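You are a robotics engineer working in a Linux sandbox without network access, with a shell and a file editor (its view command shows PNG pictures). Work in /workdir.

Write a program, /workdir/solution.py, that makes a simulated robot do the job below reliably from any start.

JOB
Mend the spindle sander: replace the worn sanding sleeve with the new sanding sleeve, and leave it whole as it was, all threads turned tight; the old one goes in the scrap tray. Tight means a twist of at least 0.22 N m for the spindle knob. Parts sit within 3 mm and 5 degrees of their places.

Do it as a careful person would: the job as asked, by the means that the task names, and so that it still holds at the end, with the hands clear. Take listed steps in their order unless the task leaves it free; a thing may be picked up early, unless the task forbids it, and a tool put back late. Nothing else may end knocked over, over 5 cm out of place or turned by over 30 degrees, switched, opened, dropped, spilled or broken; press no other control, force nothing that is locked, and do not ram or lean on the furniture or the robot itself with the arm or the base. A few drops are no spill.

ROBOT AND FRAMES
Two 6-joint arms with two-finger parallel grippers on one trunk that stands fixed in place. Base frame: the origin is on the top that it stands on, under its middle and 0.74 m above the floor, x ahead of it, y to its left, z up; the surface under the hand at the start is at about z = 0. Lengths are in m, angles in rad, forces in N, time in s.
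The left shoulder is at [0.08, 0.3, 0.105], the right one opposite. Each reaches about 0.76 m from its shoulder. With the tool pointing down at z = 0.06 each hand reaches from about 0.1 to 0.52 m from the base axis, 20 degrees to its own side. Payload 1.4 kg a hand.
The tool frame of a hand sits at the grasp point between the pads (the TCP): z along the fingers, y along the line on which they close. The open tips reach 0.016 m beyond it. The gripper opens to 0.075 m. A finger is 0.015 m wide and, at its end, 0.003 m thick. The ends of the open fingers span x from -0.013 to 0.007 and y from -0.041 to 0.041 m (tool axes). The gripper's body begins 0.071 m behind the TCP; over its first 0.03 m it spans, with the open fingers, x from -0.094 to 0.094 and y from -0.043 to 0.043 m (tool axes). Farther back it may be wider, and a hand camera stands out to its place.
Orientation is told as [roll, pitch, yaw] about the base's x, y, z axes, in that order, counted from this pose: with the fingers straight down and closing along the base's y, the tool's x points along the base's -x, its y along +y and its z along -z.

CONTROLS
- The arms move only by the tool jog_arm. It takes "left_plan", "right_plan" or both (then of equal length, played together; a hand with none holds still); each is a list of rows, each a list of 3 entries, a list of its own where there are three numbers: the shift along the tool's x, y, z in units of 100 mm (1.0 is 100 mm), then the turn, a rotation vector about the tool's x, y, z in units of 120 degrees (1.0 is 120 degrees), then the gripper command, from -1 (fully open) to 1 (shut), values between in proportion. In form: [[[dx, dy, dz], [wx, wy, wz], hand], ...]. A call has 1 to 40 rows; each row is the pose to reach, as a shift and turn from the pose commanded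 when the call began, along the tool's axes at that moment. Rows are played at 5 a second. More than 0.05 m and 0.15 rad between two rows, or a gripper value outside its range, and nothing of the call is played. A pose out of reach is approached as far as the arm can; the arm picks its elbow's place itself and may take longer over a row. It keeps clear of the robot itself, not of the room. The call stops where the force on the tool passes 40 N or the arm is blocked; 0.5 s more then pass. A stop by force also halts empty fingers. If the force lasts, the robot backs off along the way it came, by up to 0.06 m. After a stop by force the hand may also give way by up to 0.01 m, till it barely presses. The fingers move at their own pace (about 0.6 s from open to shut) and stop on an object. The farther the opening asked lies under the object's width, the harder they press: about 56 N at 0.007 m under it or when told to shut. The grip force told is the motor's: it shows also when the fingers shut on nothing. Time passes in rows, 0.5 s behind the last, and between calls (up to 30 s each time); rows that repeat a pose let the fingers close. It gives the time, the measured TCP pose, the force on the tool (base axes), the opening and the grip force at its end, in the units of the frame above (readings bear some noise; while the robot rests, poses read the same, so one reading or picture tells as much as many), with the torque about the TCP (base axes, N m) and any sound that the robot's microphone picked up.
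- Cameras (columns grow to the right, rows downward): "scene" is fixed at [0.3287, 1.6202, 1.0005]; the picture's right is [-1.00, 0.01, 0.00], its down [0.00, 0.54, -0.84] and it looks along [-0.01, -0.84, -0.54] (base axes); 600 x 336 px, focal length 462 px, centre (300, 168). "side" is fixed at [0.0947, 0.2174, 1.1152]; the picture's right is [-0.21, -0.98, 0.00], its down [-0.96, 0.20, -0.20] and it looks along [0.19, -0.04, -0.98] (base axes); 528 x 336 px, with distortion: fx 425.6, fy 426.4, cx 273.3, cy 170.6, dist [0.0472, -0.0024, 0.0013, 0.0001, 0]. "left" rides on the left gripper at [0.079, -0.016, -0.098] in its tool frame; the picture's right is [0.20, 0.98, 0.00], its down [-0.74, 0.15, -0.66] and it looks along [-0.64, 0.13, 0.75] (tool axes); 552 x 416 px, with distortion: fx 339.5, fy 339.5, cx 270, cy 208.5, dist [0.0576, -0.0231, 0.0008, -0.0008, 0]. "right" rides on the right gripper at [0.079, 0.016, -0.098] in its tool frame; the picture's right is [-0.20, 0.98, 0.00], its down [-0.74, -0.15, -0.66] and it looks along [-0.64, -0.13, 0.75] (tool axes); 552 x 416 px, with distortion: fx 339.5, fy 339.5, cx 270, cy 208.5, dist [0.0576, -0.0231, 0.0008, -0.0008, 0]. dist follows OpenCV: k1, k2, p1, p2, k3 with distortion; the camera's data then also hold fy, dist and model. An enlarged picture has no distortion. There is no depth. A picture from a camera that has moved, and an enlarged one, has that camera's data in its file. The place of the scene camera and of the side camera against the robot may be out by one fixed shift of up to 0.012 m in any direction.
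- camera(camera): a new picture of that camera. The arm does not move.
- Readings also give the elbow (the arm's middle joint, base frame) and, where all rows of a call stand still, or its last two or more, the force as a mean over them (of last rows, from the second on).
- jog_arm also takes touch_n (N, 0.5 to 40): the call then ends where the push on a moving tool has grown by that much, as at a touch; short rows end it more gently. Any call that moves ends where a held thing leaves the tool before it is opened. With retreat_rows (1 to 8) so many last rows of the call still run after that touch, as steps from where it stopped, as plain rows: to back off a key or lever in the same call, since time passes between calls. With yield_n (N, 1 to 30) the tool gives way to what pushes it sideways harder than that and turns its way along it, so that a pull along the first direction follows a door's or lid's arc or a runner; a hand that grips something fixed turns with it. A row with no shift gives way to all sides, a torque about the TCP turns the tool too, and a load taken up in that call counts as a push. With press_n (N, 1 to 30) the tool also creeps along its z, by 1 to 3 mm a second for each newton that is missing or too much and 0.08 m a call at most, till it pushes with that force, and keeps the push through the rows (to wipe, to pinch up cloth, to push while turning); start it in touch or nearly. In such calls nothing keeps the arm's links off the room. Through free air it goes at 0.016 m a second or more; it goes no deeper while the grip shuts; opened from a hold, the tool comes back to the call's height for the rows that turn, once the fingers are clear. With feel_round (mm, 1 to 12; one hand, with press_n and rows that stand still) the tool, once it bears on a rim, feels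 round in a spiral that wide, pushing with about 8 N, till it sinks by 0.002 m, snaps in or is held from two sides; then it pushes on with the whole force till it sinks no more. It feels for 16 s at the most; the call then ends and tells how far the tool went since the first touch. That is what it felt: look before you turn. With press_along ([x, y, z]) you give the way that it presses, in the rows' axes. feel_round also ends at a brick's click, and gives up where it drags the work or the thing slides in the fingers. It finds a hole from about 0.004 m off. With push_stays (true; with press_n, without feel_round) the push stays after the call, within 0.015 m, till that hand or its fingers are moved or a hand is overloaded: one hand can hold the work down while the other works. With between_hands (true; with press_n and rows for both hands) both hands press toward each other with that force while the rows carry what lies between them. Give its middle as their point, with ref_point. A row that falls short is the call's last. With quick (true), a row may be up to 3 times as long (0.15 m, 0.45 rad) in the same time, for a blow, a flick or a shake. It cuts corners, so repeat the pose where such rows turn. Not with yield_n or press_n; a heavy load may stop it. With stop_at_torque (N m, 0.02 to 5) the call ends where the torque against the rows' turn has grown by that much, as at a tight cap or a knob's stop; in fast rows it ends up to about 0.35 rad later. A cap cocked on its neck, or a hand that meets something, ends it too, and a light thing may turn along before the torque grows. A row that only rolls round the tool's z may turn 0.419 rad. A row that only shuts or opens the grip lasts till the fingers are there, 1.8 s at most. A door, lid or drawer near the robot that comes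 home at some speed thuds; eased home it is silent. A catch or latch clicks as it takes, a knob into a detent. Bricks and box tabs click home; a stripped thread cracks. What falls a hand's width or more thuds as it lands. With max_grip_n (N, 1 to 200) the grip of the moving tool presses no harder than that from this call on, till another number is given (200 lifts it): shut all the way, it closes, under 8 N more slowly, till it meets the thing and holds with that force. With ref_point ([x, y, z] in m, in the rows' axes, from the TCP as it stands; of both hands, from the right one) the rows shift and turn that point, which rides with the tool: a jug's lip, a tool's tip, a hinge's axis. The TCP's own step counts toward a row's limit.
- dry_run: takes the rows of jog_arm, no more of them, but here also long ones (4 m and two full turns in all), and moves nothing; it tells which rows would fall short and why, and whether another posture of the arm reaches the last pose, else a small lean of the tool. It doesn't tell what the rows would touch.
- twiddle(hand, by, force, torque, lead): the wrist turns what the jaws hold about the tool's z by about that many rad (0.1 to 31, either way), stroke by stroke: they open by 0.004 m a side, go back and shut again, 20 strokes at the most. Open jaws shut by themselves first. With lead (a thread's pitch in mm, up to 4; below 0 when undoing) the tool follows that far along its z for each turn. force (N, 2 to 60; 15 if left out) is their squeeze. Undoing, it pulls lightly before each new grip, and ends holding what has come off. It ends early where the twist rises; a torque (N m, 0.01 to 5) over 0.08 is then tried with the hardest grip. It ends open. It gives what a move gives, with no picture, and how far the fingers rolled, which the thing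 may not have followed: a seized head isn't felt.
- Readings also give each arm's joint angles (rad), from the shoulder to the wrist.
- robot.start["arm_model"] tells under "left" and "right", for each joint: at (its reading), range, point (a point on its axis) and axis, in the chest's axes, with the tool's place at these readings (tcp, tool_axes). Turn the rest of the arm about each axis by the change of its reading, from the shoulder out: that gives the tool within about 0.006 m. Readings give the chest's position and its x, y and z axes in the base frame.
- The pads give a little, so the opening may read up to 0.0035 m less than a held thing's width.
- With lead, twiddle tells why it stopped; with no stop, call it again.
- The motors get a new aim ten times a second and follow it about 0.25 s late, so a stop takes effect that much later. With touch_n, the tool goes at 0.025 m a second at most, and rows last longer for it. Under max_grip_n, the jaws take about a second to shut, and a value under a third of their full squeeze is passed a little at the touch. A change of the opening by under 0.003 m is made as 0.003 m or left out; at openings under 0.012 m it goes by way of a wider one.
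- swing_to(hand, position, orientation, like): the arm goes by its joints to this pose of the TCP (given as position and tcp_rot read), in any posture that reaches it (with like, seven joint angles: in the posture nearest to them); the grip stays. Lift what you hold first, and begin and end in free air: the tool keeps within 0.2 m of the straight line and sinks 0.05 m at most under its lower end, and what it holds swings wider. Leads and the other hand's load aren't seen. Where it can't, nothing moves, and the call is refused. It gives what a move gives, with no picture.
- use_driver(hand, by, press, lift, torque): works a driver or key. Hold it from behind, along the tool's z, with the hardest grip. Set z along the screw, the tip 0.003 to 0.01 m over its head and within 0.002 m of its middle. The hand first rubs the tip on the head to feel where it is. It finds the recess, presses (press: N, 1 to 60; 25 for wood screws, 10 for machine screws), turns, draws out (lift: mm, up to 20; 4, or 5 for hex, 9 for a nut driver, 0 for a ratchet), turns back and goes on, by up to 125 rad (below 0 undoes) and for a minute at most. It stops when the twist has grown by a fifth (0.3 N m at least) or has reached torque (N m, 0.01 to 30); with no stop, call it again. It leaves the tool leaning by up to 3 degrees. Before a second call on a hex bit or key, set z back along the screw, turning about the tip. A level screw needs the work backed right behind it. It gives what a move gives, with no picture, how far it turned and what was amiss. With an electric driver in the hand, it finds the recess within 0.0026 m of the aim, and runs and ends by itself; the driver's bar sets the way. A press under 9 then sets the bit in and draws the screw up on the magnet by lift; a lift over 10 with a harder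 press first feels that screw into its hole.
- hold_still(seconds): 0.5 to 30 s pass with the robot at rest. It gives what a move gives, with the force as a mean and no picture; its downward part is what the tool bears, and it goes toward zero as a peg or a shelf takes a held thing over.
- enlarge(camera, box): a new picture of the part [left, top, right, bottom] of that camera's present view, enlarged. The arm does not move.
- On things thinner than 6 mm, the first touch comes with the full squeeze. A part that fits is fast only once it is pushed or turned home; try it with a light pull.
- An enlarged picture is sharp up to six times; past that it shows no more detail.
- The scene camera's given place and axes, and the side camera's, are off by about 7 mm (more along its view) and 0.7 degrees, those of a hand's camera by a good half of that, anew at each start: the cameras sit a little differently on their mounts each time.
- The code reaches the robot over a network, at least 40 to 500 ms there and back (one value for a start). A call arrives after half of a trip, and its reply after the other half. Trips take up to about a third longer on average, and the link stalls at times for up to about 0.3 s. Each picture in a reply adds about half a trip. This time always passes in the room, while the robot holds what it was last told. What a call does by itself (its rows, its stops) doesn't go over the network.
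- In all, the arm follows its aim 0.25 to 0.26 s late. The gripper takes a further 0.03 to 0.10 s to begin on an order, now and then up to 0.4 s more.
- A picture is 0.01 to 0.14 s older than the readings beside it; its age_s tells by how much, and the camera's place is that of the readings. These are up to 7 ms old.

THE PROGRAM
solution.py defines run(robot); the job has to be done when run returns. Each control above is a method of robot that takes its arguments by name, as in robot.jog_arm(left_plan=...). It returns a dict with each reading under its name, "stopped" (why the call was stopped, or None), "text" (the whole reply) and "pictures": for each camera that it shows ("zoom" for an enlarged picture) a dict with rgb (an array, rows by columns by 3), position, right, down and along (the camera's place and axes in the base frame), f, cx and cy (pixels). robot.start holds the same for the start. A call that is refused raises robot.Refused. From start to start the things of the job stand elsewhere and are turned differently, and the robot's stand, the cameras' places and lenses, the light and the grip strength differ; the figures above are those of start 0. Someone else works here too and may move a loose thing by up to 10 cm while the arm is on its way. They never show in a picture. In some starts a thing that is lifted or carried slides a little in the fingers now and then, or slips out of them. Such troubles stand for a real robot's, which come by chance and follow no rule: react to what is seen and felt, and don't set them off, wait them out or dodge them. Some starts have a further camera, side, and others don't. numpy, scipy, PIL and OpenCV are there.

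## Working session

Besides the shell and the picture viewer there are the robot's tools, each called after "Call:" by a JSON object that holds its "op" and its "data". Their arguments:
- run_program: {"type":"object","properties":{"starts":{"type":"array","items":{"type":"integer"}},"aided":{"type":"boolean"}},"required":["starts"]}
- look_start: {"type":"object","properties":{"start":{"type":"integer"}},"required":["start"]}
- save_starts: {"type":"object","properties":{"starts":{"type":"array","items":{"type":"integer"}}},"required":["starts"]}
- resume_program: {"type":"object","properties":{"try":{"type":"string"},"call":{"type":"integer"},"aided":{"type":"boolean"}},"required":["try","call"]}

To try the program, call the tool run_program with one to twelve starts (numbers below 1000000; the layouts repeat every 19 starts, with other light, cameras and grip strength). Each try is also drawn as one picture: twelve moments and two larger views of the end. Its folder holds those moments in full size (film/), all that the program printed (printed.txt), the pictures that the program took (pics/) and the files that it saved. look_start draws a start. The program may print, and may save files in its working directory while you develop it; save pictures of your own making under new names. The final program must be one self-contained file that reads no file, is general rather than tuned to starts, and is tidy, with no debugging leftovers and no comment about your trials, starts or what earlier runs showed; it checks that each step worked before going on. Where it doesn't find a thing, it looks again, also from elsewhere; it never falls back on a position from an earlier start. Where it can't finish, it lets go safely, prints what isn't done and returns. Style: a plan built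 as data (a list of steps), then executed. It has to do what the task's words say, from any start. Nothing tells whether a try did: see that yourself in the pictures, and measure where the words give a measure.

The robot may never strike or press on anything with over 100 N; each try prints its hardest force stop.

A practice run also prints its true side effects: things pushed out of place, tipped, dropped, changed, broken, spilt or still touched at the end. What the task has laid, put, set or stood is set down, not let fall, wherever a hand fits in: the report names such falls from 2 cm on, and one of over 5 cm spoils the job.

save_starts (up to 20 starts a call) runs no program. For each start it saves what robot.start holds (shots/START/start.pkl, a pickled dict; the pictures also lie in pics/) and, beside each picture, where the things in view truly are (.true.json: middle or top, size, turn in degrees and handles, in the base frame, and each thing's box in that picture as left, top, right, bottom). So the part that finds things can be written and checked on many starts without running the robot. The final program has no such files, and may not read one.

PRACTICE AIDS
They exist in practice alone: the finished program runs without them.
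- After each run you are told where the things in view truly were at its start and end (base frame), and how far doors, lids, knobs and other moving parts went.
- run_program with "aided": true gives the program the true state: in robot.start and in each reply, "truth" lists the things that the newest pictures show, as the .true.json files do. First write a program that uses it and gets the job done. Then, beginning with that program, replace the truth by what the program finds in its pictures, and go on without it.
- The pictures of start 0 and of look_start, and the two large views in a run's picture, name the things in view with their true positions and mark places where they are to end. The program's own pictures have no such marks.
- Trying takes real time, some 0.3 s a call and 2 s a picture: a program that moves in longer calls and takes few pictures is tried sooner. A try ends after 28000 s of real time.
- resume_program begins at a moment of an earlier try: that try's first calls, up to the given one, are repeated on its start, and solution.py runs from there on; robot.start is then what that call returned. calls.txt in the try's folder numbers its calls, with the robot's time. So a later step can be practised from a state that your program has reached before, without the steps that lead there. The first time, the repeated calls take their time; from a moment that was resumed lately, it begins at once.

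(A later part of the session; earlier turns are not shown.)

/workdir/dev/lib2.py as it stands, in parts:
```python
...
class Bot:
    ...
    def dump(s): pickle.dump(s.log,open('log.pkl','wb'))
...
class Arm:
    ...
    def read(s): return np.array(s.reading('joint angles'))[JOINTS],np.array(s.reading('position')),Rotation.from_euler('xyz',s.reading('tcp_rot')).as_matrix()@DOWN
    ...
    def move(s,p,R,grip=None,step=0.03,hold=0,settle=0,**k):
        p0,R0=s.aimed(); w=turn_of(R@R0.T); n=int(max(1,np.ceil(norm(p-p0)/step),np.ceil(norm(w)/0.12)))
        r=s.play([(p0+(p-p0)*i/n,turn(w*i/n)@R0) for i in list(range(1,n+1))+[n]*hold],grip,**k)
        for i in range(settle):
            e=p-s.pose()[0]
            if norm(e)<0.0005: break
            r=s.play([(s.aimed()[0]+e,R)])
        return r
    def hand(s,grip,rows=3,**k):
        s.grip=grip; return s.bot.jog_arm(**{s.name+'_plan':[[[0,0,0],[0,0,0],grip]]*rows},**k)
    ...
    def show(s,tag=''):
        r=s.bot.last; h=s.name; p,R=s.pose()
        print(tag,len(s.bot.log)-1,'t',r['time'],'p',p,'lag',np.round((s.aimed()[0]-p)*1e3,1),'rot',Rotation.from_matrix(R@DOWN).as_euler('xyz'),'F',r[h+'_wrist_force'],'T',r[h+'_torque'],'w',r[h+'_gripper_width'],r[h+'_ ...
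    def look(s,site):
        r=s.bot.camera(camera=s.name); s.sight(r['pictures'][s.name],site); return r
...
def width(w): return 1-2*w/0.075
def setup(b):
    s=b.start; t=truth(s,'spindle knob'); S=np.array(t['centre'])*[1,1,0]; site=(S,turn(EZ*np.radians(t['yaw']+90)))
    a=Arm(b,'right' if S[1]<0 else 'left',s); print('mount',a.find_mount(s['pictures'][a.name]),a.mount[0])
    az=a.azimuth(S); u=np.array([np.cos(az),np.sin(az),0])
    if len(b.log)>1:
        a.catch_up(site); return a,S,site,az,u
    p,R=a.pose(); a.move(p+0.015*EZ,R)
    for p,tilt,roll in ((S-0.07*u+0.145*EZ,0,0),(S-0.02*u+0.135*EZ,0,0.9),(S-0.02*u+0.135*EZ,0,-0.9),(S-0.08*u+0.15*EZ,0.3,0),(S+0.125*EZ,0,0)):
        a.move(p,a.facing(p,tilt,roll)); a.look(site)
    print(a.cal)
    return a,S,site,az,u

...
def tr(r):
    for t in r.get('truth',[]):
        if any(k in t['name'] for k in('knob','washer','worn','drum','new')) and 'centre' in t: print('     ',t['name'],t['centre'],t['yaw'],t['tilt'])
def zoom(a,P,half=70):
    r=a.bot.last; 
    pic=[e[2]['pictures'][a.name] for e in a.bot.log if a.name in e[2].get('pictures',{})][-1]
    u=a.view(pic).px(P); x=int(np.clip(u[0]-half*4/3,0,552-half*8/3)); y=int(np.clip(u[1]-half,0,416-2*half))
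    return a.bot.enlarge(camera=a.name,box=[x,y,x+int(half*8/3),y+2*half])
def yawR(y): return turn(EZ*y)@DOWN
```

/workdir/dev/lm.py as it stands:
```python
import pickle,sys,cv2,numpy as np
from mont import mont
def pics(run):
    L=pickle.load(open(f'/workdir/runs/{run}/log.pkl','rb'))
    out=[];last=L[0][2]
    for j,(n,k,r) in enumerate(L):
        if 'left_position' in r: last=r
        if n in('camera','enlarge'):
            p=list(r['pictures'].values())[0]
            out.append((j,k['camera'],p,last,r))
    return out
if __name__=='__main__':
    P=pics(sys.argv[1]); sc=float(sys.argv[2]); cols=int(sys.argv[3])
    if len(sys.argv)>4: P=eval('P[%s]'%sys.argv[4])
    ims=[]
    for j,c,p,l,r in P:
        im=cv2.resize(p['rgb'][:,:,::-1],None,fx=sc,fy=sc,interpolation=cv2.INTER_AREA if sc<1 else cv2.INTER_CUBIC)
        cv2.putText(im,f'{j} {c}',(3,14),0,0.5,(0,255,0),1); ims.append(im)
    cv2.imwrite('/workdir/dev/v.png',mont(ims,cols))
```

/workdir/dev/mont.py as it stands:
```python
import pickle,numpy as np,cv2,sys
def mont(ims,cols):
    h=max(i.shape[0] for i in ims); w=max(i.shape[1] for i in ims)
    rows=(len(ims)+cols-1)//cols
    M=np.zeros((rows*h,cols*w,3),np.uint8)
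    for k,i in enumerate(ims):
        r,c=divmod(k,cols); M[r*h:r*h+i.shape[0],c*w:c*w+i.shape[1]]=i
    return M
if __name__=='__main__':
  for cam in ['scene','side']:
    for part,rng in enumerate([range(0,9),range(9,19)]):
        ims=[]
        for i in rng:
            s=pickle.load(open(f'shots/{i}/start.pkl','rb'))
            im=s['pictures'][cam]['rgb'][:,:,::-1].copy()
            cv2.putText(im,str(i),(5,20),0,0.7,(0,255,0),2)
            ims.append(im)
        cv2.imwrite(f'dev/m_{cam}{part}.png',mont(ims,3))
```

Call:
{"op": "resume_program", "data": {"try": "010_start8", "call": 154, "aided": true}}

```text
start 8: the program ran to its end; ended at 305 s after 57 calls; force stops 0; side effects: ss washer is still touched; picture: runs/011_start8/film.png
truly, at the start (base frame, m): new sanding sleeve middle [0.231, -0.229, 0.025], turned 23.0 degrees; spindle washer middle [0.27, -0.035, 0.061], turned -90.0 degrees; spindle knob middle [0.27, -0.035, 0.077], turned -90.0 degrees; worn sanding sleeve middle [0.27, -0.035, 0.033], turned -90.0 degrees; scrap tray top [0.368, 0.218, 0.004], turned -84.0 degrees; wide sanding sleeve middle [0.36, -0.375, 0.025], turned -90.0 degrees; scrap tray middle [0.368, 0.218, 0.02], turned -84.0 degrees; maple shelf bracket middle [0.698, 0.383, 0.01], turned -82.0 degrees; cherry shelf bracket middle [0.694, -0.465, 0.01], turned -104.0 degrees; spindle sander leaflet middle [0.675, 0.019, 0.133], turned -86.0 degrees
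truly, at the end (base frame, m): sanding drum middle [0.27, -0.035, 0.033], turned -90.0 degrees; new sanding sleeve middle [0.231, -0.229, 0.025], turned 23.0 degrees; spindle washer middle [0.268, -0.032, 0.097], turned -84.0 degrees; spindle knob middle [0.237, -0.134, 0.028], turned -75.0 degrees; worn sanding sleeve middle [0.27, -0.035, 0.033], turned -89.0 degrees; scrap tray top [0.368, 0.218, 0.004], turned -84.0 degrees; scrap tray middle [0.368, 0.218, 0.02], turned -84.0 degrees; maple shelf bracket middle [0.698, 0.383, 0.01], turned -82.0 degrees; wide sanding sleeve middle [0.36, -0.375, 0.025], turned -90.0 degrees; spindle sander leaflet middle [0.675, 0.019, 0.133], turned -86.0 degrees
le knob [0.237, -0.134, 0.028] -75.0 0
      worn sanding sleeve [0.27, -0.035, 0.033] -90.0 0
no sight 0
      new sanding sleeve [0.231, -0.229, 0.025] 23.0 0
      spindle washer [0.27, -0.035, 0.061] -90.0 0
      spindle knob [0.237, -0.134, 0.028] -75.0 0
      worn sanding sleeve [0.27, -0.035, 0.033] -90.0 0
at washer 199 t 295.6 p [ 0.2702 -0.0345  0.0756] lag [-0.9  0.3  0.4] rot [ 0.004  -0.0059  0.784 ] F [1.6, -0.7, -0.5] T [0.02, -0.03, 0.04] w 0.065 0.2 None []
grip washer 200 t 298.3 p [ 0.2729 -0.0379  0.0755] lag [-3.6  3.7  0.6] rot [-0.0169 -0.001   0.786 ] F [1.3, -0.4, 0.8] T [-0.02, -0.02, 0.0] w 0.0449 12.9 None []
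no sight 0
      new sanding sleeve [0.231, -0.229, 0.025] 23.0 0
      spindle washer [0.269, -0.035, 0.061] -84.0 0
      spindle knob [0.237, -0.134, 0.028] -75.0 0
      worn sanding sleeve [0.27, -0.035, 0.033] -89.0 0
lift 203 t 299.8 p [ 0.2731 -0.0384  0.0789] lag [-3.1  3.4  2.7] rot [-0.0169  0.001   0.786 ] F [-0.8, -1.2, -1.2] T [-0.01, -0.05, 0.0] w 0.0449 12.6 None []
no sight 0
      new sanding sleeve [0.231, -0.229, 0.025] 23.0 0
      spindle washer [0.269, -0.035, 0.064] -84.0 0
      spindle knob [0.237, -0.134, 0.028] -75.0 0
      worn sanding sleeve [0.27, -0.035, 0.033] -89.0 0
lift 205 t 301.1 p [ 0.2733 -0.0383  0.0844] lag [-3.2  3.3  3.1] rot [-0.0169  0.004   0.786 ] F [-1.4, -1.8, -3.1] T [0.05, -0.05, 0.01] w 0.0449 12.4 None []
no sight 0
      new sanding sleeve [0.231, -0.229, 0.025] 23.0 0
      spindle washer [0.269, -0.035, 0.069] -84.0 0
      spindle knob [0.237, -0.134, 0.028] -75.0 0
      worn sanding sleeve [0.27, -0.035, 0.033] -89.0 0
lift 207 t 302.4 p [ 0.2729 -0.0368  0.0926] lag [-2.9  1.9  2.9] rot [-0.012  0.001  0.784] F [3.6, 3.6, -0.6] T [0.01, -0.04, -0.04] w 0.0449 12.5 None []
no sight 0
      sanding drum [0.27, -0.035, 0.033] -90.0 0
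      new sanding sleeve [0.231, -0.229, 0.025] 23.0 0
      spindle washer [0.268, -0.032, 0.078] -84.0 0
      spindle knob [0.237, -0.134, 0.028] -75.0 0
      worn sanding sleeve [0.27, -0.035, 0.033] -89.0 0
lift 209 t 304.2 p [ 0.2723 -0.0359  0.1114] lag [-2.3  0.9  4.1] rot [-0.01   0.001  0.786] F [-0.2, -0.6, -1.3] T [0.0, -0.07, 0.0] w 0.0449 12.2 None []
no sight 0
      sanding drum [0.27, -0.035, 0.033] -90.0 0
      new sanding sleeve [0.231, -0.229, 0.025] 23.0 0
      spindle washer [0.268, -0.032, 0.097] -84.0 1
      spindle knob [0.237, -0.134, 0.028] -75.0 0
      worn sanding sleeve [0.27, -0.035, 0.033] -89.0 0
```

```bash
cd /workdir/dev; grep -vE "worn|new sand|washer \[" ../runs/011_start8/printed.txt | head -70;  python lm.py 011_start8 0.6 4 '34:'
```

```text
mount 0 [-0.2145 -0.1291 -0.1225]
no sight 0
no sight 0
no sight 0
no sight 0
no sight 0
no sight 0
no sight 1
no sight 0
no sight 1
no sight 0
no sight 0
no sight 0
no sight 3
no sight 0
no sight 2
no sight 0
no sight 1
no sight 0
no sight 1
no sight 0
no sight 0
no sight 0
no sight 0
no sight 0
no sight 1
no sight 0
no sight 1
no sight 0
no sight 2
no sight 0
no sight 2
no sight 0
no sight 3
no sight 0
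resumed 154 t 258.6 p [ 0.2771 -0.0394  0.0898] lag [-0.4 -0.2  0.3] rot [-0.0669 -0.0143 -0.8707] F [-3.0, -3.0, -1.5] T [0.08, -0.02, 0.08] w 0.0601 0.1 None []
no sight 0
at 158 t 266.3 p [ 0.2701 -0.0347  0.0932] lag [ 0.2 -0.5 -0.8] rot [-0.001 -0.001  0.784] F [0.0, 0.1, 0.1] T [-0.01, 0.03, -0.03] w 0.0551 0.0 None []
grip 159 t 269.0 p [ 0.2731 -0.0365  0.0924] lag [-2.8  1.2  0. ] rot [-0.013  -0.0029  0.785 ] F [0.9, -1.6, 0.1] T [0.03, -0.04, -0.01] w 0.031 20.9 None []
lift 160 t 270.0 p [ 0.2717 -0.0361  0.0977] lag [-1.7  1.1  0.3] rot [-0.012 -0.001  0.785] F [3.0, 3.2, 1.2] T [-0.05, 0.02, 0.03] w 0.031 21.0 None []
no sight 0
      spindle knob [0.268, -0.035, 0.09] -75.0 2
lift 162 t 271.2 p [ 0.271  -0.0367  0.1011] lag [-1.   1.7  2. ] rot [-0.012  0.004  0.787] F [-3.0, -3.7, -2.2] T [0.0, -0.06, 0.06] w 0.031 21.2 None []
no sight 0
      spindle knob [0.267, -0.035, 0.094] -75.0 2
lift 164 t 272.5 p [ 0.2714 -0.0357  0.1118] lag [-1.4  0.7  1.2] rot [-0.012  0.     0.787] F [2.5, 1.2, 0.3] T [0.02, -0.04, 0.05] w 0.031 20.9 None []
no sight 0
      spindle knob [0.268, -0.034, 0.105] -75.0 2
lift 166 t 274.2 p [ 0.2718 -0.0357  0.134 ] lag [-1.8  0.7 -0.9] rot [-0.01   -0.0059  0.787 ] F [-1.4, -2.2, -1.6] T [-0.02, -0.03, -0.02] w 0.031 20.4 None []
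no sight 0
      spindle knob [0.267, -0.034, 0.127] -75.0 2
no sight 0
      spindle knob [0.235, -0.131, 0.124] -75.0 2
no sight 0
      spindle knob [0.237, -0.134, 0.035] -75.0 2
above 174 t 278.7 p [ 0.2407 -0.1353  0.0439] lag [-0.6  0.4 -0.1] rot [-0.0048 -0.0022  0.783 ] F [-0.2, -0.5, 0.3] T [-0.01, 0.0, -0.03] w 0.031 20.4 None []
down 175 t 279.8 p [ 0.2402 -0.1361  0.0392] lag [-0.2  1.1 -0.2] rot [-0.0048 -0.0002  0.784 ] F [2.3, 0.5, 1.1] T [-0.03, 0.02, 0.03] w 0.031 21.5 None []
no sight 0
      spindle knob [0.236, -0.135, 0.031] -75.0 2
down 177 t 281.0 p [ 0.2404 -0.1355  0.0367] lag [-0.4  0.5 -0.7] rot [-0.0048 -0.0042  0.783 ] F [-0.1, 0.6, 0.7] T [0.01, 0.02, -0.03] w 0.031 20.8 None []
no sight 0
      spindle knob [0.237, -0.134, 0.028] -75.0 2
down 179 t 282.1 p [ 0.2405 -0.1356  0.0365] lag [-0.5  0.6 -3.5] rot [-0.0048 -0.0042  0.783 ] F [1.0, 2.4, 2.5] T [-0.03, -0.01, -0.04] w 0.031 21.1 None []
no sight 0
      spindle knob [0.237, -0.134, 0.028] -75.0 2
down 181 t 283.2 p [ 0.2403 -0.1353  0.0364] lag [-0.3  0.3 -6.4] rot [-0.0048 -0.0042  0.783 ] F [-0.1, -0.2, 5.2] T [-0.04, -0.03, -0.06] w 0.031 20.5 None []
no sight 0
      spindle knob [0.237, -0.134, 0.028] -75.0 2
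down 183 t 284.4 p [ 0.2403 -0.1353  0.0363] lag [-0.3  0.3 -9.3] rot [-0.0048 -0.0042  0.783 ] F [0.7, 2.3, 8.1] T [-0.02, 0.04, 0.01] w 0.031 21.0 None []
no sight 0
```

View /workdir/dev/v.png

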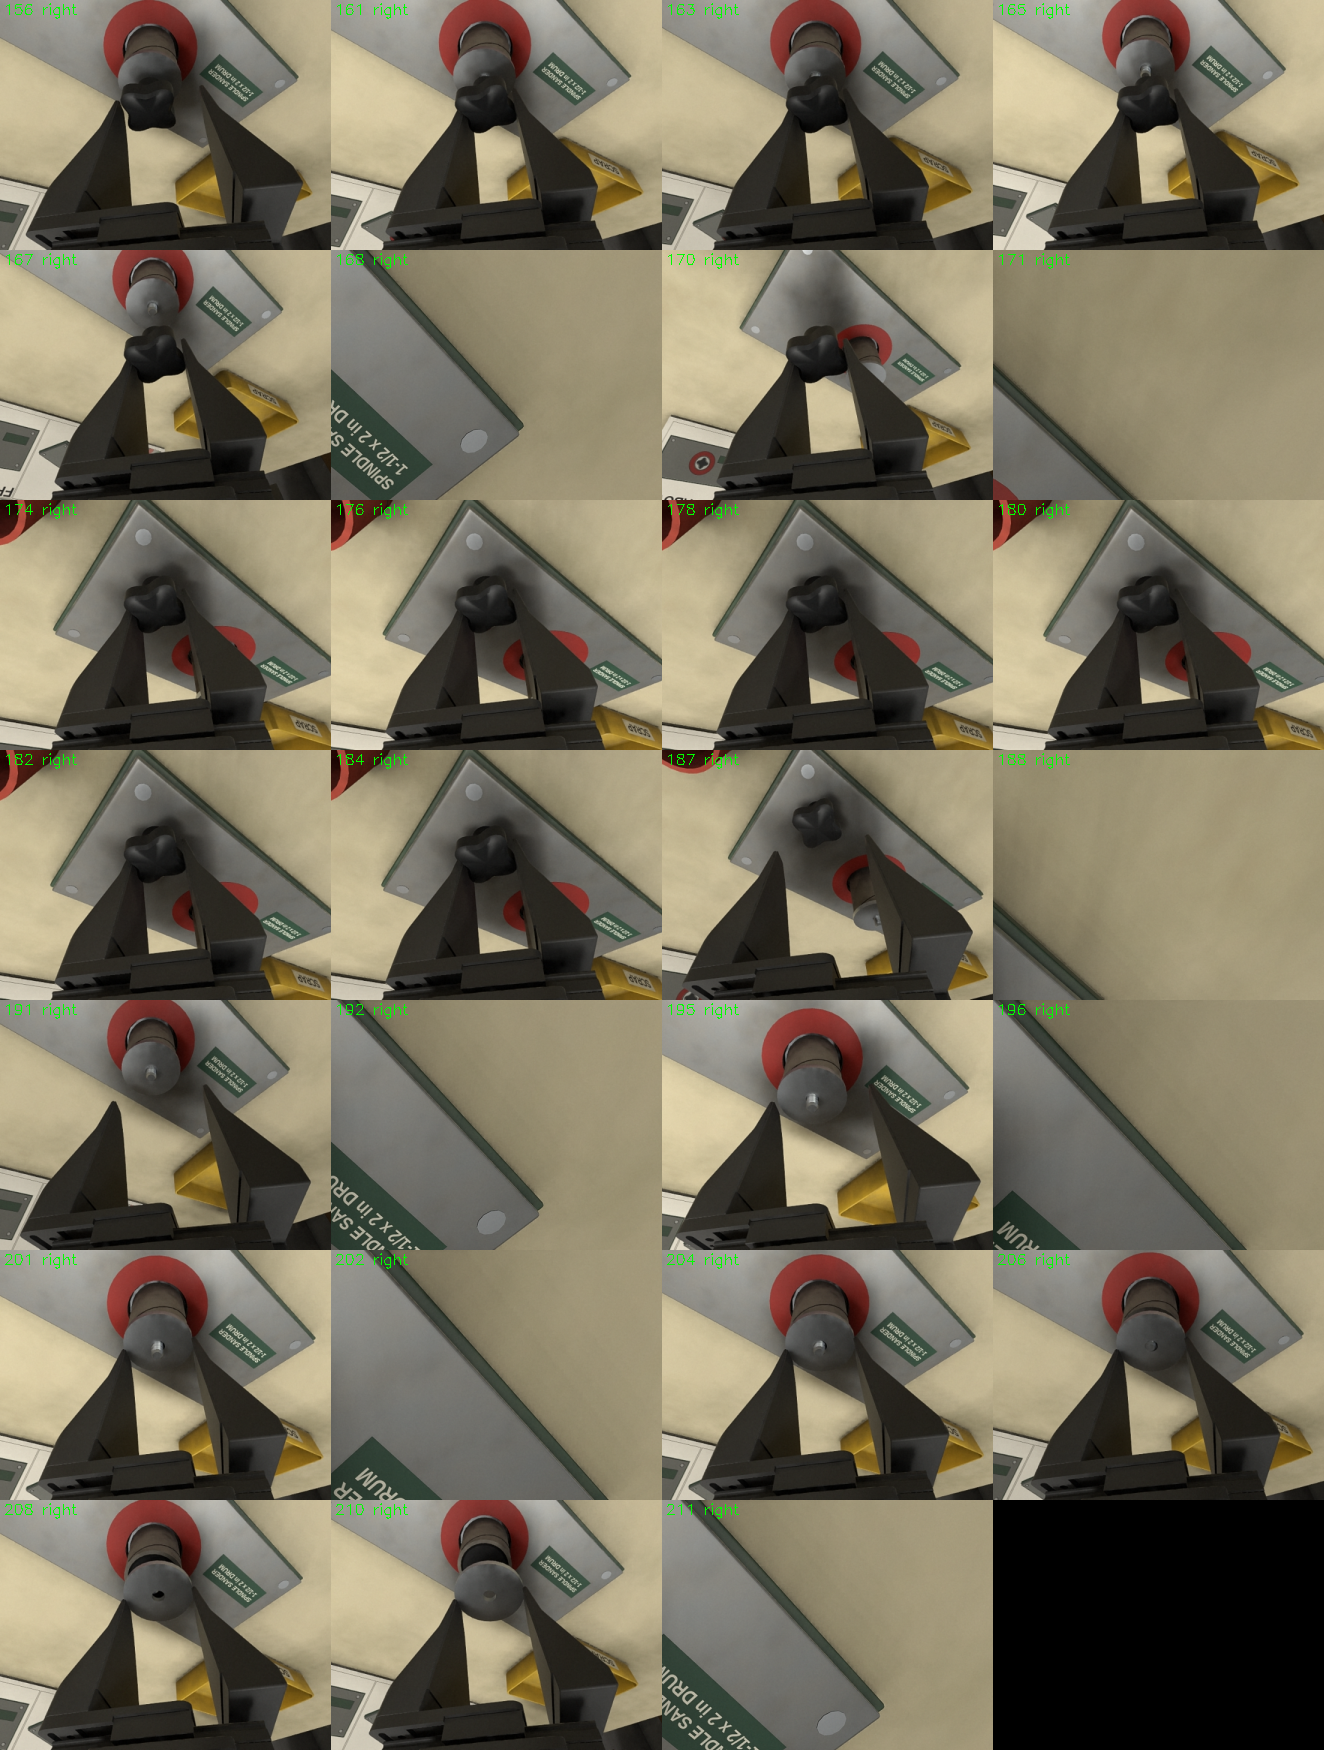

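```bash
cd /workdir/dev; python - <<'EOF'
s=open('lib2.py').read()
s=s.replace("    a=Arm(b,'right' if S[1]<0 else 'left',s); print(","    b.last=s; a=Arm(b,'right' if S[1]<0 else 'left',s); print(")
open('lib2.py','w').write(s)
EOF
cat > e7.py <<'EOF'
def run(robot):
    b=Bot(robot,'010_start8',154)
    try:
        a,S,site,az,u=setup(b); a.show('resumed')
        R=yawR(np.pi/4); z=0.093
        a.move(S+z*EZ,R,settle=1,grip=width(0.055)); a.look(site); a.move(S+z*EZ,R,settle=2); a.show('at')
        a.hand(1,3,max_grip_n=25); a.show('grip')
        for dz in (0.01,0.04):
            a.move(S+(z+dz)*EZ,R,step=0.005); a.show('lift'); tr(a.look(site))
        zoom(a,S+0.095*EZ)
        K=S+[-0.035,-0.1,0]
        a.move(K+(z+0.04)*EZ,R)
        a.move(K+0.045*EZ,R,settle=1); tr(a.look(site)); a.show('above')
        a.move(K+0.03*EZ,R,step=0.003); a.show('down'); tr(a.look(site))
        a.hand(width(0.06)); a.show('open'); a.move(K+0.08*EZ,R); tr(a.look(site)); zoom(a,K+0.025*EZ)
        a.move(K+0.12*EZ,R); a.move(S+0.11*EZ,R); tr(a.look(site)); zoom(a,S+0.06*EZ,50)
        a.move(S+0.076*EZ,R,settle=1,grip=width(0.065)); tr(a.look(site)); zoom(a,S+0.06*EZ); a.move(S+0.0735*EZ,R,settle=2); a.show('at washer')
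        a.hand(1,3,max_grip_n=15); a.show('grip washer'); tr(a.look(site)); zoom(a,S+0.06*EZ)
        for dz in (0.012,0.04):
            a.move(S+(0.0735+dz)*EZ,R,step=0.005); a.show('lift'); tr(a.look(site))
        zoom(a,S+0.08*EZ)
        K=S+[0.033,-0.1,0]
        a.move(K+0.115*EZ,R); a.move(K+0.04*EZ,R,settle=1);tr(a.look(site)); 
        for zz in (0.032,0.029,0.026,0.023):
            a.move(K+zz*EZ,R); a.show('down'); tr(a.look(site))
        a.hand(width(0.065)); a.show('open'); tr(a.look(site)); a.move(K+0.06*EZ,R); tr(a.look(site)); zoom(a,K+0.015*EZ)
        a.move(K+0.11*EZ,R); a.move(S+0.11*EZ,R); tr(a.look(site)); zoom(a,S+0.06*EZ,50)
        a.move(S+0.05*EZ,R,settle=2); tr(a.look(site)); a.move(S+0.05*EZ,R,settle=2); a.show('at sleeve')
        a.hand(1,3,max_grip_n=15); a.show('grip sleeve'); tr(a.look(site)); zoom(a,S+0.05*EZ,90)
        for dz in (0.005,0.01,0.02,0.04,0.06,0.08):
            a.move(S+(0.05+dz)*EZ,R,step=0.005); a.show('lift'); tr(a.look(site))
        zoom(a,S+0.08*EZ,90)
    finally: b.dump()
EOF
cat lib2.py e7.py > ../solution.py
```

```text
(no output)
```

Call:
{"op": "resume_program", "data": {"try": "010_start8", "call": 154, "aided": true}}

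```text
start 8: the program ran to its end; ended at 333 s after 84 calls; force stops 0; side effects: ss worn is still touched; picture: runs/012_start8/film.png
truly, at the start (base frame, m): new sanding sleeve middle [0.231, -0.229, 0.025], turned 23.0 degrees; spindle washer middle [0.27, -0.035, 0.061], turned -90.0 degrees; spindle knob middle [0.27, -0.035, 0.077], turned -90.0 degrees; worn sanding sleeve middle [0.27, -0.035, 0.033], turned -90.0 degrees; scrap tray top [0.368, 0.218, 0.004], turned -84.0 degrees; wide sanding sleeve middle [0.36, -0.375, 0.025], turned -90.0 degrees; scrap tray middle [0.368, 0.218, 0.02], turned -84.0 degrees; maple shelf bracket middle [0.698, 0.383, 0.01], turned -82.0 degrees; cherry shelf bracket middle [0.694, -0.465, 0.01], turned -104.0 degrees; spindle sander leaflet middle [0.675, 0.019, 0.133], turned -86.0 degrees
truly, at the end (base frame, m): sanding drum middle [0.27, -0.035, 0.033], turned -90.0 degrees; new sanding sleeve middle [0.231, -0.229, 0.025], turned 23.0 degrees; spindle washer middle [0.314, -0.151, 0.016], turned -90.0 degrees; spindle knob middle [0.232, -0.135, 0.028], turned -89.0 degrees; worn sanding sleeve middle [0.27, -0.035, 0.114], turned -90.0 degrees; scrap tray top [0.368, 0.218, 0.004], turned -84.0 degrees; scrap tray middle [0.368, 0.218, 0.02], turned -84.0 degrees; maple shelf bracket middle [0.698, 0.383, 0.01], turned -82.0 degrees; wide sanding sleeve middle [0.36, -0.375, 0.025], turned -90.0 degrees; spindle sander leaflet middle [0.675, 0.019, 0.133], turned -86.0 degrees
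      worn sanding sleeve [0.269, -0.035, 0.036] -90.0 0
lift 228 t 325.4 p [ 0.2704 -0.0352  0.0565] lag [-0.4  0.2  3.5] rot [-0.0007  0.008   0.7872] F [-0.5, 0.7, -1.2] T [0.0, 0.01, -0.03] w 0.0416 12.1 None []
  sight 156 off [-0.1321  0.0964 -0.0244] [ 0.0514 -0.0723  0.0476]
      sanding drum [0.27, -0.035, 0.033] -90.0 0
      new sanding sleeve [0.231, -0.229, 0.025] 23.0 0
      spindle washer [0.314, -0.151, 0.016] -90.0 0
      spindle knob [0.232, -0.135, 0.028] -89.0 0
      worn sanding sleeve [0.27, -0.036, 0.042] -90.0 0
lift 230 t 326.8 p [ 0.2704 -0.0353  0.0669] lag [-0.4  0.3  3.1] rot [-0.001   0.0065  0.788 ] F [-3.2, -3.2, -2.0] T [0.0, -0.04, -0.04] w 0.0416 11.5 None []
  sight 153 off [0.3188 0.5509 0.1233] [ 0.0039  0.0188 -0.0206]
      sanding drum [0.27, -0.035, 0.033] -90.0 0
      new sanding sleeve [0.231, -0.229, 0.025] 23.0 0
      spindle washer [0.314, -0.151, 0.016] -90.0 0
      spindle knob [0.232, -0.135, 0.028] -89.0 0
      worn sanding sleeve [0.27, -0.035, 0.052] -90.0 0
lift 232 t 328.5 p [ 0.27   -0.0351  0.0867] lag [0.  0.1 3.3] rot [-0.0007  0.0066  0.7896] F [-0.2, 0.2, -1.5] T [0.01, -0.04, -0.03] w 0.0416 11.6 None []
  sight 154 off [ 0.107  -0.4027 -0.4493] [-0.0413  0.0846 -0.1295]
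      sanding drum [0.27, -0.035, 0.033] -90.0 0
      new sanding sleeve [0.231, -0.229, 0.025] 23.0 0
      spindle washer [0.314, -0.151, 0.016] -90.0 0
      spindle knob [0.232, -0.135, 0.028] -89.0 0
      worn sanding sleeve [0.27, -0.036, 0.072] -90.0 0
lift 234 t 330.4 p [ 0.2701 -0.0347  0.1074] lag [-0.1 -0.3  2.6] rot [0.0015 0.0041 0.7883] F [-1.0, -0.8, -0.8] T [0.01, -0.06, 0.03] w 0.0416 11.4 None []
  sight 154 off [ 0.5273 -0.1668  0.4005] [-0.0438 -0.039  -0.0586]
      sanding drum [0.27, -0.035, 0.033] -90.0 0
      new sanding sleeve [0.231, -0.229, 0.025] 23.0 0
      spindle washer [0.314, -0.151, 0.016] -90.0 0
      spindle knob [0.232, -0.135, 0.028] -89.0 0
      worn sanding sleeve [0.27, -0.035, 0.093] -90.0 0
lift 236 t 332.1 p [ 0.2716 -0.0354  0.129 ] lag [-1.6  0.4  1. ] rot [-0.0002 -0.0028  0.7862] F [0.1, 1.1, 0.8] T [-0.01, -0.03, -0.04] w 0.0416 11.6 None []
  sight 151 off [-0.8581  0.7839 -0.1936] [-0.0499  0.1334  0.0264]
      sanding drum [0.27, -0.035, 0.033] -90.0 0
      new sanding sleeve [0.231, -0.229, 0.025] 23.0 0
      spindle washer [0.314, -0.151, 0.016] -90.0 0
      spindle knob [0.232, -0.135, 0.028] -89.0 0
      worn sanding sleeve [0.27, -0.035, 0.114] -90.0 0
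```

```bash
cd /workdir/dev; grep -vE "new sand|drum|sight" ../runs/012_start8/printed.txt | awk '/^ /{if($0==last[$2])next; last[$2]=$0} {print}' | head -90;  python lm.py 012_start8 0.6 5 '34:'
```

```text
mount 97 [ 0.0786  0.0171 -0.1036]
resumed 154 t 258.6 p [ 0.2693 -0.0324  0.0927] lag [-0.4 -0.2  0.3] rot [-0.0007  0.002  -0.7758] F [-3.0, -3.0, -1.5] T [0.08, -0.02, 0.08] w 0.0601 0.1 None []
at 160 t 267.3 p [ 0.2701 -0.0345  0.0944] lag [-0.   0.7  1.5] rot [0.0033 0.0042 0.7826] F [-0.8, 0.1, -1.0] T [0.01, -0.01, 0.01] w 0.0551 0.0 None []
grip 161 t 269.9 p [ 0.2695 -0.0347  0.0959] lag [0.5 0.9 0. ] rot [0.0011 0.0023 0.7856] F [-0.9, -1.0, -0.2] T [-0.01, 0.02, 0.0] w 0.0314 21.9 None []
lift 162 t 271.0 p [ 0.2711 -0.035   0.1024] lag [-1.1  0.   0.6] rot [ 0.0019 -0.0007  0.7825] F [-2.4, -2.6, -2.1] T [0.0, 0.01, 0.01] w 0.0314 22.0 None []
      spindle washer [0.27, -0.035, 0.061] -90.0 0
      spindle knob [0.27, -0.034, 0.091] -89.0 0
      worn sanding sleeve [0.27, -0.035, 0.033] -90.0 0
lift 164 t 273.3 p [ 0.2695 -0.035   0.1322] lag [ 0.5 -0.   0.8] rot [0.0016 0.0004 0.7878] F [-3.9, -3.7, -3.2] T [0.06, -0.01, -0.01] w 0.0314 21.6 None []
      spindle knob [0.27, -0.034, 0.121] -89.0 0
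      spindle knob [0.231, -0.136, 0.034] -89.0 1
above 170 t 277.6 p [ 0.2306 -0.1363  0.0448] lag [ 0.5  0.7 -0.8] rot [ 0.0009 -0.0074  0.7868] F [0.3, 0.5, -0.6] T [0.0, -0.01, -0.01] w 0.0314 21.2 None []
down 171 t 279.8 p [ 0.2328 -0.1349  0.0387] lag [ 2.2 -0.1 -8.7] rot [ 0.0059 -0.0057  0.7848] F [-0.9, 0.4, 7.5] T [-0.08, 0.02, -0.04] w 0.0314 22.1 None []
      spindle knob [0.232, -0.135, 0.028] -89.0 1
open 173 t 281.5 p [ 0.2335 -0.1358  0.0314] lag [ 0.8  0.6 -0.9] rot [0.0054 0.0032 0.785 ] F [0.1, 0.3, 1.0] T [-0.01, 0.05, -0.04] w 0.0601 0.0 None []
      spindle knob [0.232, -0.135, 0.028] -89.0 0
at washer 187 t 291.5 p [ 0.2701 -0.035   0.0722] lag [ 0.2 -0.4 -1.1] rot [ 0.0014 -0.0005  0.7828] F [1.2, 1.4, 1.1] T [-0.03, 0.03, -0.02] w 0.0653 0.1 None []
grip washer 188 t 294.2 p [ 0.2706 -0.0355  0.0715] lag [-0.3  0.1 -0.5] rot [0.0012 0.0004 0.7858] F [-0.1, 1.3, 0.2] T [0.0, 0.05, 0.01] w 0.0452 14.0 None []
lift 191 t 296.0 p [ 0.27   -0.0351  0.0819] lag [0.  0.1 3.6] rot [-0.0004  0.0021  0.7906] F [-1.0, -1.2, -1.8] T [0.04, -0.06, 0.01] w 0.0452 14.1 None []
      spindle washer [0.27, -0.035, 0.071] -90.0 0
lift 193 t 298.1 p [ 0.2702 -0.0363  0.1115] lag [-0.2  1.3  2. ] rot [0.0011 0.0034 0.7873] F [2.4, 2.1, -1.0] T [0.04, -0.04, 0.01] w 0.0452 14.0 None []
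      spindle washer [0.27, -0.036, 0.1] -90.0 0
      spindle washer [0.299, -0.136, 0.016] -90.0 0
down 200 t 304.7 p [ 0.3024 -0.1345  0.0332] lag [ 0.6 -0.5 -1.2] rot [0.0041 0.0004 0.7803] F [-1.0, -0.3, 1.2] T [-0.06, 0.01, -0.01] w 0.0 12.2 None []
down 202 t 305.7 p [ 0.3026 -0.1346  0.0323] lag [ 0.4 -0.4 -3.3] rot [ 0.0022 -0.0005  0.7833] F [-0.3, 0.6, 3.3] T [-0.05, -0.06, 0.0] w 0.0 11.9 None []
down 204 t 306.8 p [ 0.3025 -0.1346  0.0324] lag [ 0.5 -0.4 -6.4] rot [ 0.0025 -0.0007  0.7823] F [0.9, 1.4, 4.8] T [-0.02, 0.0, -0.03] w 0.0 12.4 None []
down 206 t 307.9 p [ 0.3024 -0.1345  0.0325] lag [ 0.6 -0.5 -9.5] rot [ 0.002  -0.0008  0.7822] F [1.5, 2.1, 6.3] T [0.02, -0.04, 0.0] w 0.0 12.2 None []
open 208 t 309.8 p [ 0.3012 -0.1335  0.0329] lag [ 1.8 -1.6 -9.8] rot [ 0.0053 -0.0063  0.7833] F [-2.0, -0.3, 5.6] T [-0.1, -0.13, 0.0] w 0.065 0.1 None []
      spindle washer [0.314, -0.151, 0.016] -90.0 0
at sleeve 222 t 319.5 p [ 0.2702 -0.0349  0.0492] lag [-1.5  1.6  0. ] rot [-0.0002  0.0012  0.7891] F [3.2, 2.8, 0.5] T [-0.01, 0.02, 0.04] w 0.065 0.1 None []
grip sleeve 223 t 322.4 p [ 0.2698 -0.0348  0.0483] lag [-1.1  1.5  1. ] rot [0.0002 0.0032 0.7861] F [0.1, -1.4, -1.1] T [0.05, -0.02, 0.02] w 0.0416 11.6 None []
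      worn sanding sleeve [0.27, -0.035, 0.034] -90.0 0
lift 226 t 323.9 p [ 0.2708 -0.0362  0.0511] lag [-0.8  1.2  3.9] rot [-0.0023  0.0053  0.7846] F [-0.8, -1.0, -0.5] T [0.03, -0.04, 0.0] w 0.0416 11.7 None []
      worn sanding sleeve [0.269, -0.035, 0.036] -90.0 0
lift 228 t 325.4 p [ 0.2704 -0.0352  0.0565] lag [-0.4  0.2  3.5] rot [-0.0007  0.008   0.7872] F [-0.5, 0.7, -1.2] T [0.0, 0.01, -0.03] w 0.0416 12.1 None []
      worn sanding sleeve [0.27, -0.036, 0.042] -90.0 0
lift 230 t 326.8 p [ 0.2704 -0.0353  0.0669] lag [-0.4  0.3  3.1] rot [-0.001   0.0065  0.788 ] F [-3.2, -3.2, -2.0] T [0.0, -0.04, -0.04] w 0.0416 11.5 None []
      worn sanding sleeve [0.27, -0.035, 0.052] -90.0 0
lift 232 t 328.5 p [ 0.27   -0.0351  0.0867] lag [0.  0.1 3.3] rot [-0.0007  0.0066  0.7896] F [-0.2, 0.2, -1.5] T [0.01, -0.04, -0.03] w 0.0416 11.6 None []
      worn sanding sleeve [0.27, -0.036, 0.072] -90.0 0
lift 234 t 330.4 p [ 0.2701 -0.0347  0.1074] lag [-0.1 -0.3  2.6] rot [0.0015 0.0041 0.7883] F [-1.0, -0.8, -0.8] T [0.01, -0.06, 0.03] w 0.0416 11.4 None []
      worn sanding sleeve [0.27, -0.035, 0.093] -90.0 0
lift 236 t 332.1 p [ 0.2716 -0.0354  0.129 ] lag [-1.6  0.4  1. ] rot [-0.0002 -0.0028  0.7862] F [0.1, 1.1, 0.8] T [-0.01, -0.03, -0.04] w 0.0416 11.6 None []
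      worn sanding sleeve [0.27, -0.035, 0.114] -90.0 0
```

View /workdir/dev/v.png

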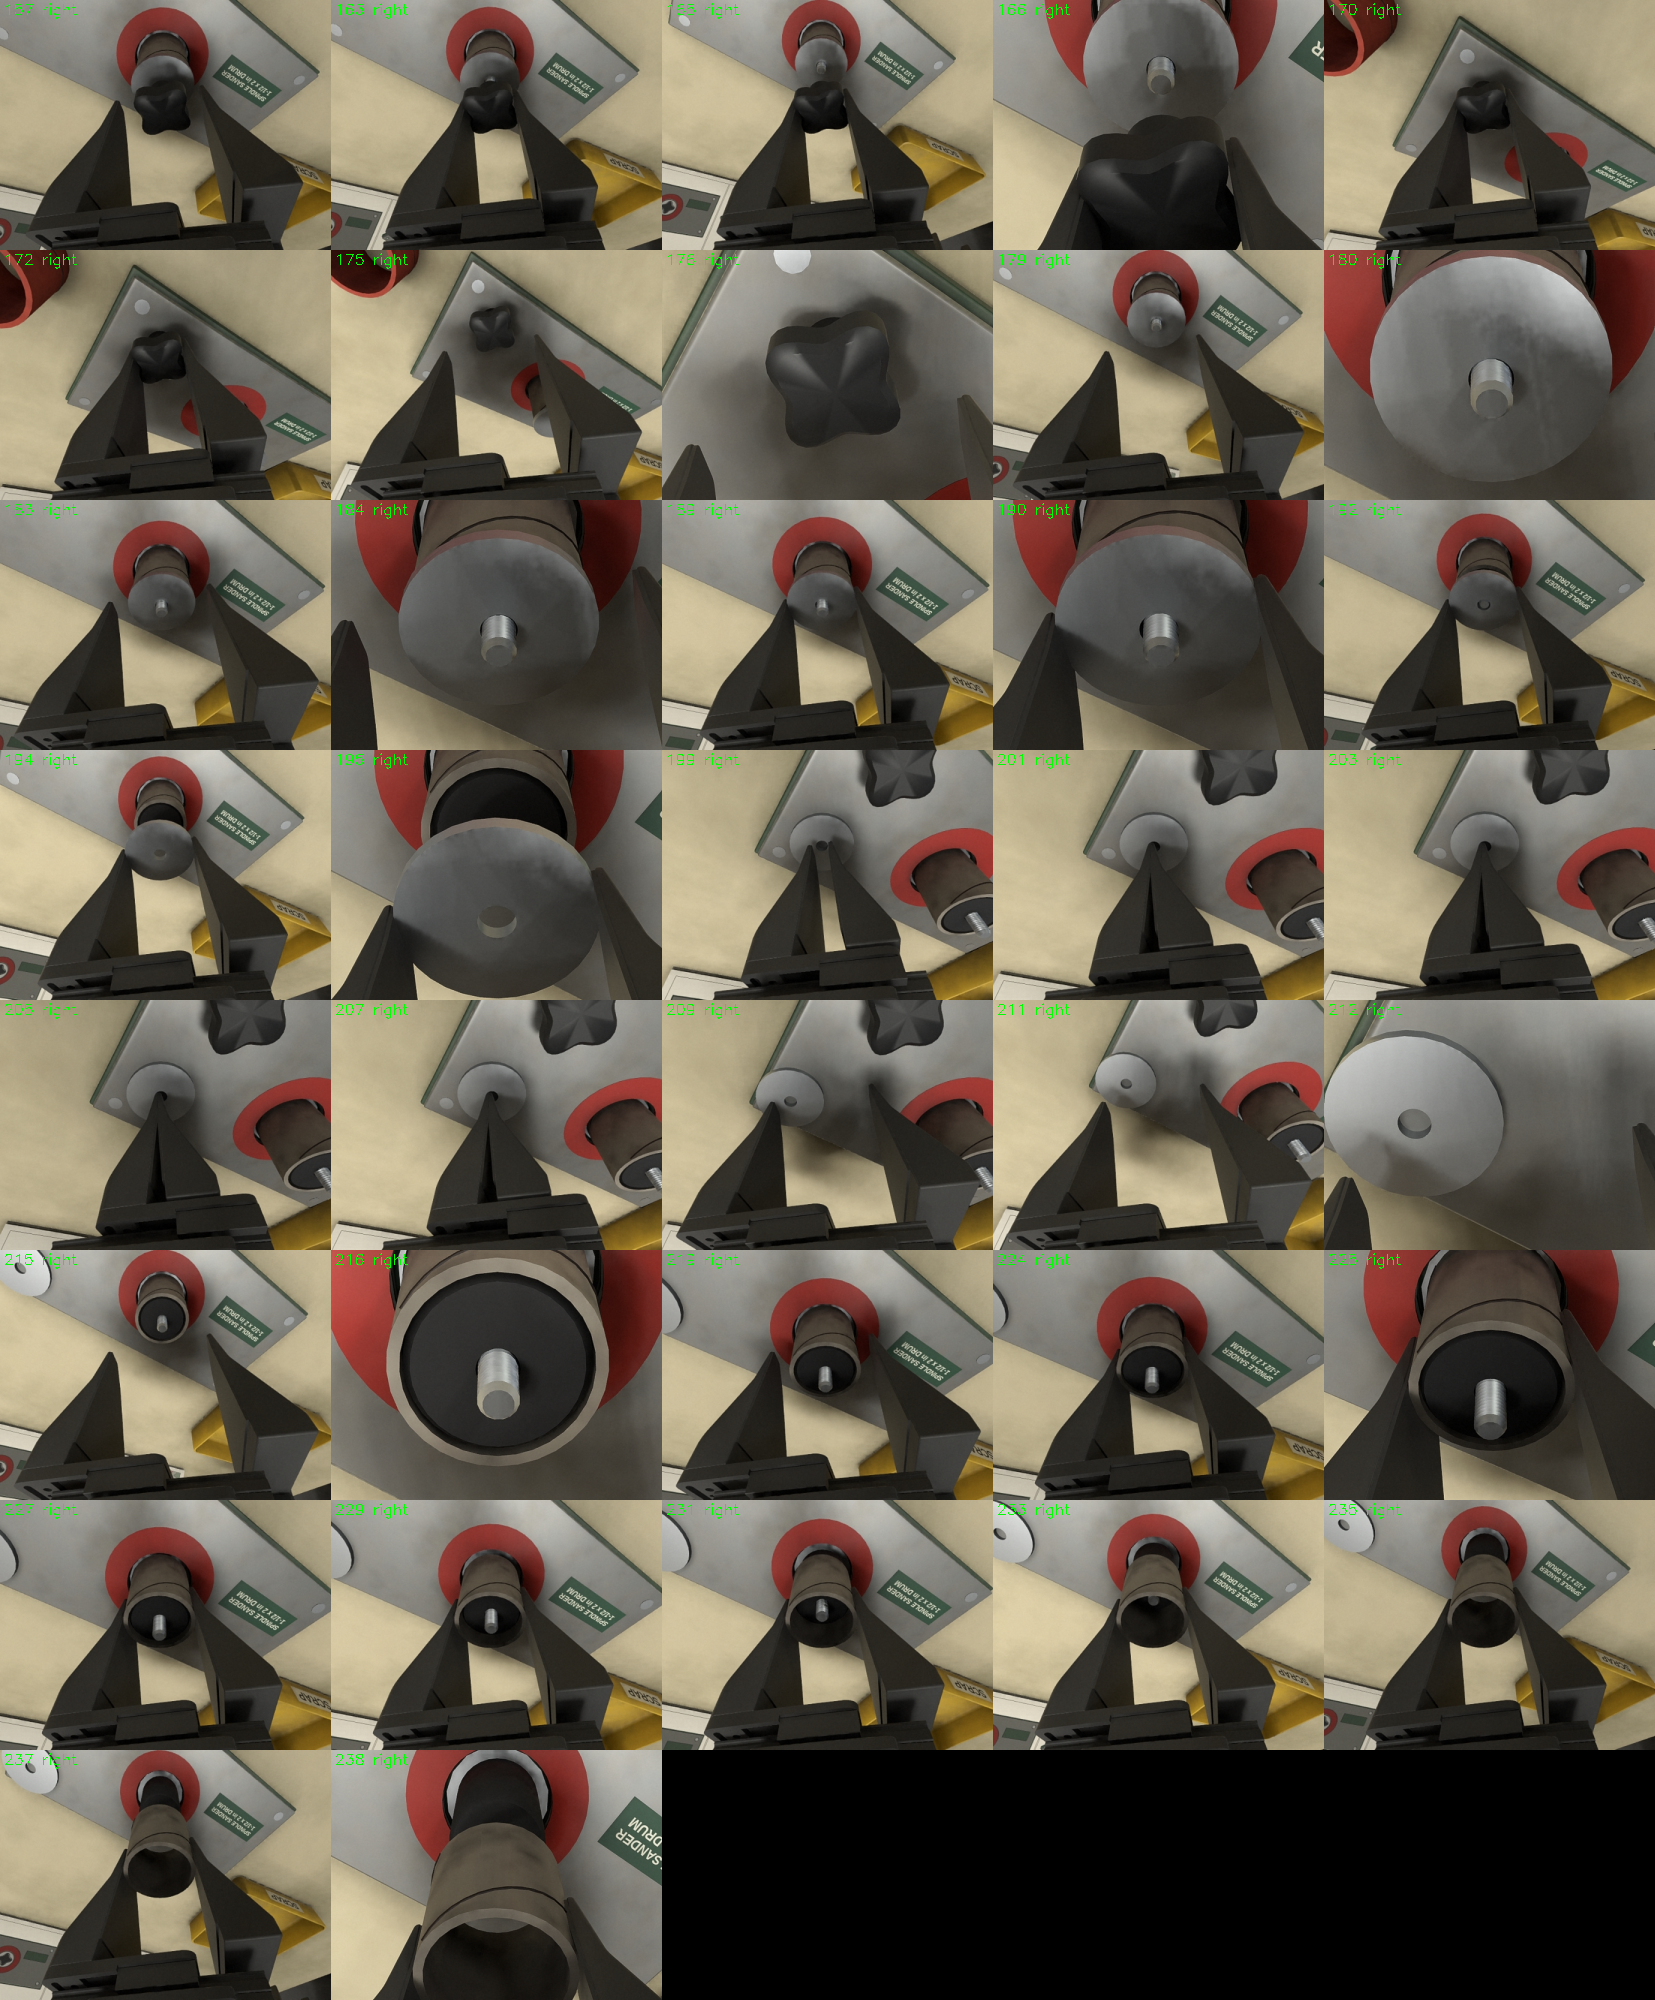

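```bash
cd /workdir/dev; python - <<'EOF'
import pickle
L=pickle.load(open('../runs/012_start8/log.pkl','rb'))
for j in range(193,201):
    n,k,r=L[j]
    print(j,n,len(k.get('right_plan',[])),r.get('time'),r.get('stopped'),r.get('right_position'),r.get('right_gripper_width'),r.get('right_gripper_force'),[l for l in r['text'].split('\n') if not l.startswith(('left_','right_','chest','time'))], list(r.keys()) if j==197 else '')
EOF
python - <<'EOF'
import sys; sys.path.insert(0,'/workdir/dev')
from lm import *
P={p[0]:p[2]['rgb'] for p in pics('012_start8')}
cv2.imwrite('/workdir/dev/v.png',mont([P[j][:,:,::-1] for j in (180,190,195,216,225,238)],3))
EOF
```

```text
193 jog_arm 6 298.1 None [0.2717, -0.044, 0.1157] 0.0452 14.0 ["right joints allow a turn about the tool's z of: [1.92, -2.269]"] 
194 camera 0 None None None None None ['taken'] 
195 enlarge 0 None None None None None ['2.98 times; it has an f, cx and cy of its own'] 
196 jog_arm 4 300.0 None [0.2997, -0.1424, 0.1163] 0.0452 13.9 ["right joints allow a turn about the tool's z of: [2.269, -1.92]"] 
197 jog_arm 3 302.7 stopped in row 3 (right hand): the held thing left the tool; the commanded pose is now the measured one [0.2993, -0.1421, 0.044] 0.0201 0.0 ["right joints allow a turn about the tool's z of: [2.269, -2.094]", 'stopped in row 3 (right hand): the held thing left the tool; the commanded pose is now the measured one'] ['stopped', 'text', 'time', 'left_position', 'left_tcp_rot', 'left_wrist_force', 'left_torque', 'left_gripper_width', 'left_gripper_force', 'left_joint angles', 'left_elbow', 'right_position', 'right_tcp_rot', 'right_wrist_force', 'right_torque', 'right_gripper_width', 'right_gripper_force', 'right_joint angles', 'right_elbow', "right joints allow a turn about the tool's z of", 'chest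 position', 'chest axes', 'stopped in row 3 (right hand)', 'truth', 'pictures']
198 jog_arm 1 303.2 stopped in row 1 (right hand): the held thing left the tool; the commanded pose is now the measured one [0.2986, -0.1428, 0.0434] 0.0139 0.0 ["right joints allow a turn about the tool's z of: [2.269, -2.094]", 'stopped in row 1 (right hand): the held thing left the tool; the commanded pose is now the measured one'] 
199 camera 0 None None None None None ['taken'] 
200 jog_arm 1 304.7 None [0.3026, -0.1409, 0.0362] 0.0 12.2 ["right joints allow a turn about the tool's z of: [2.269, -1.92]"] 
```

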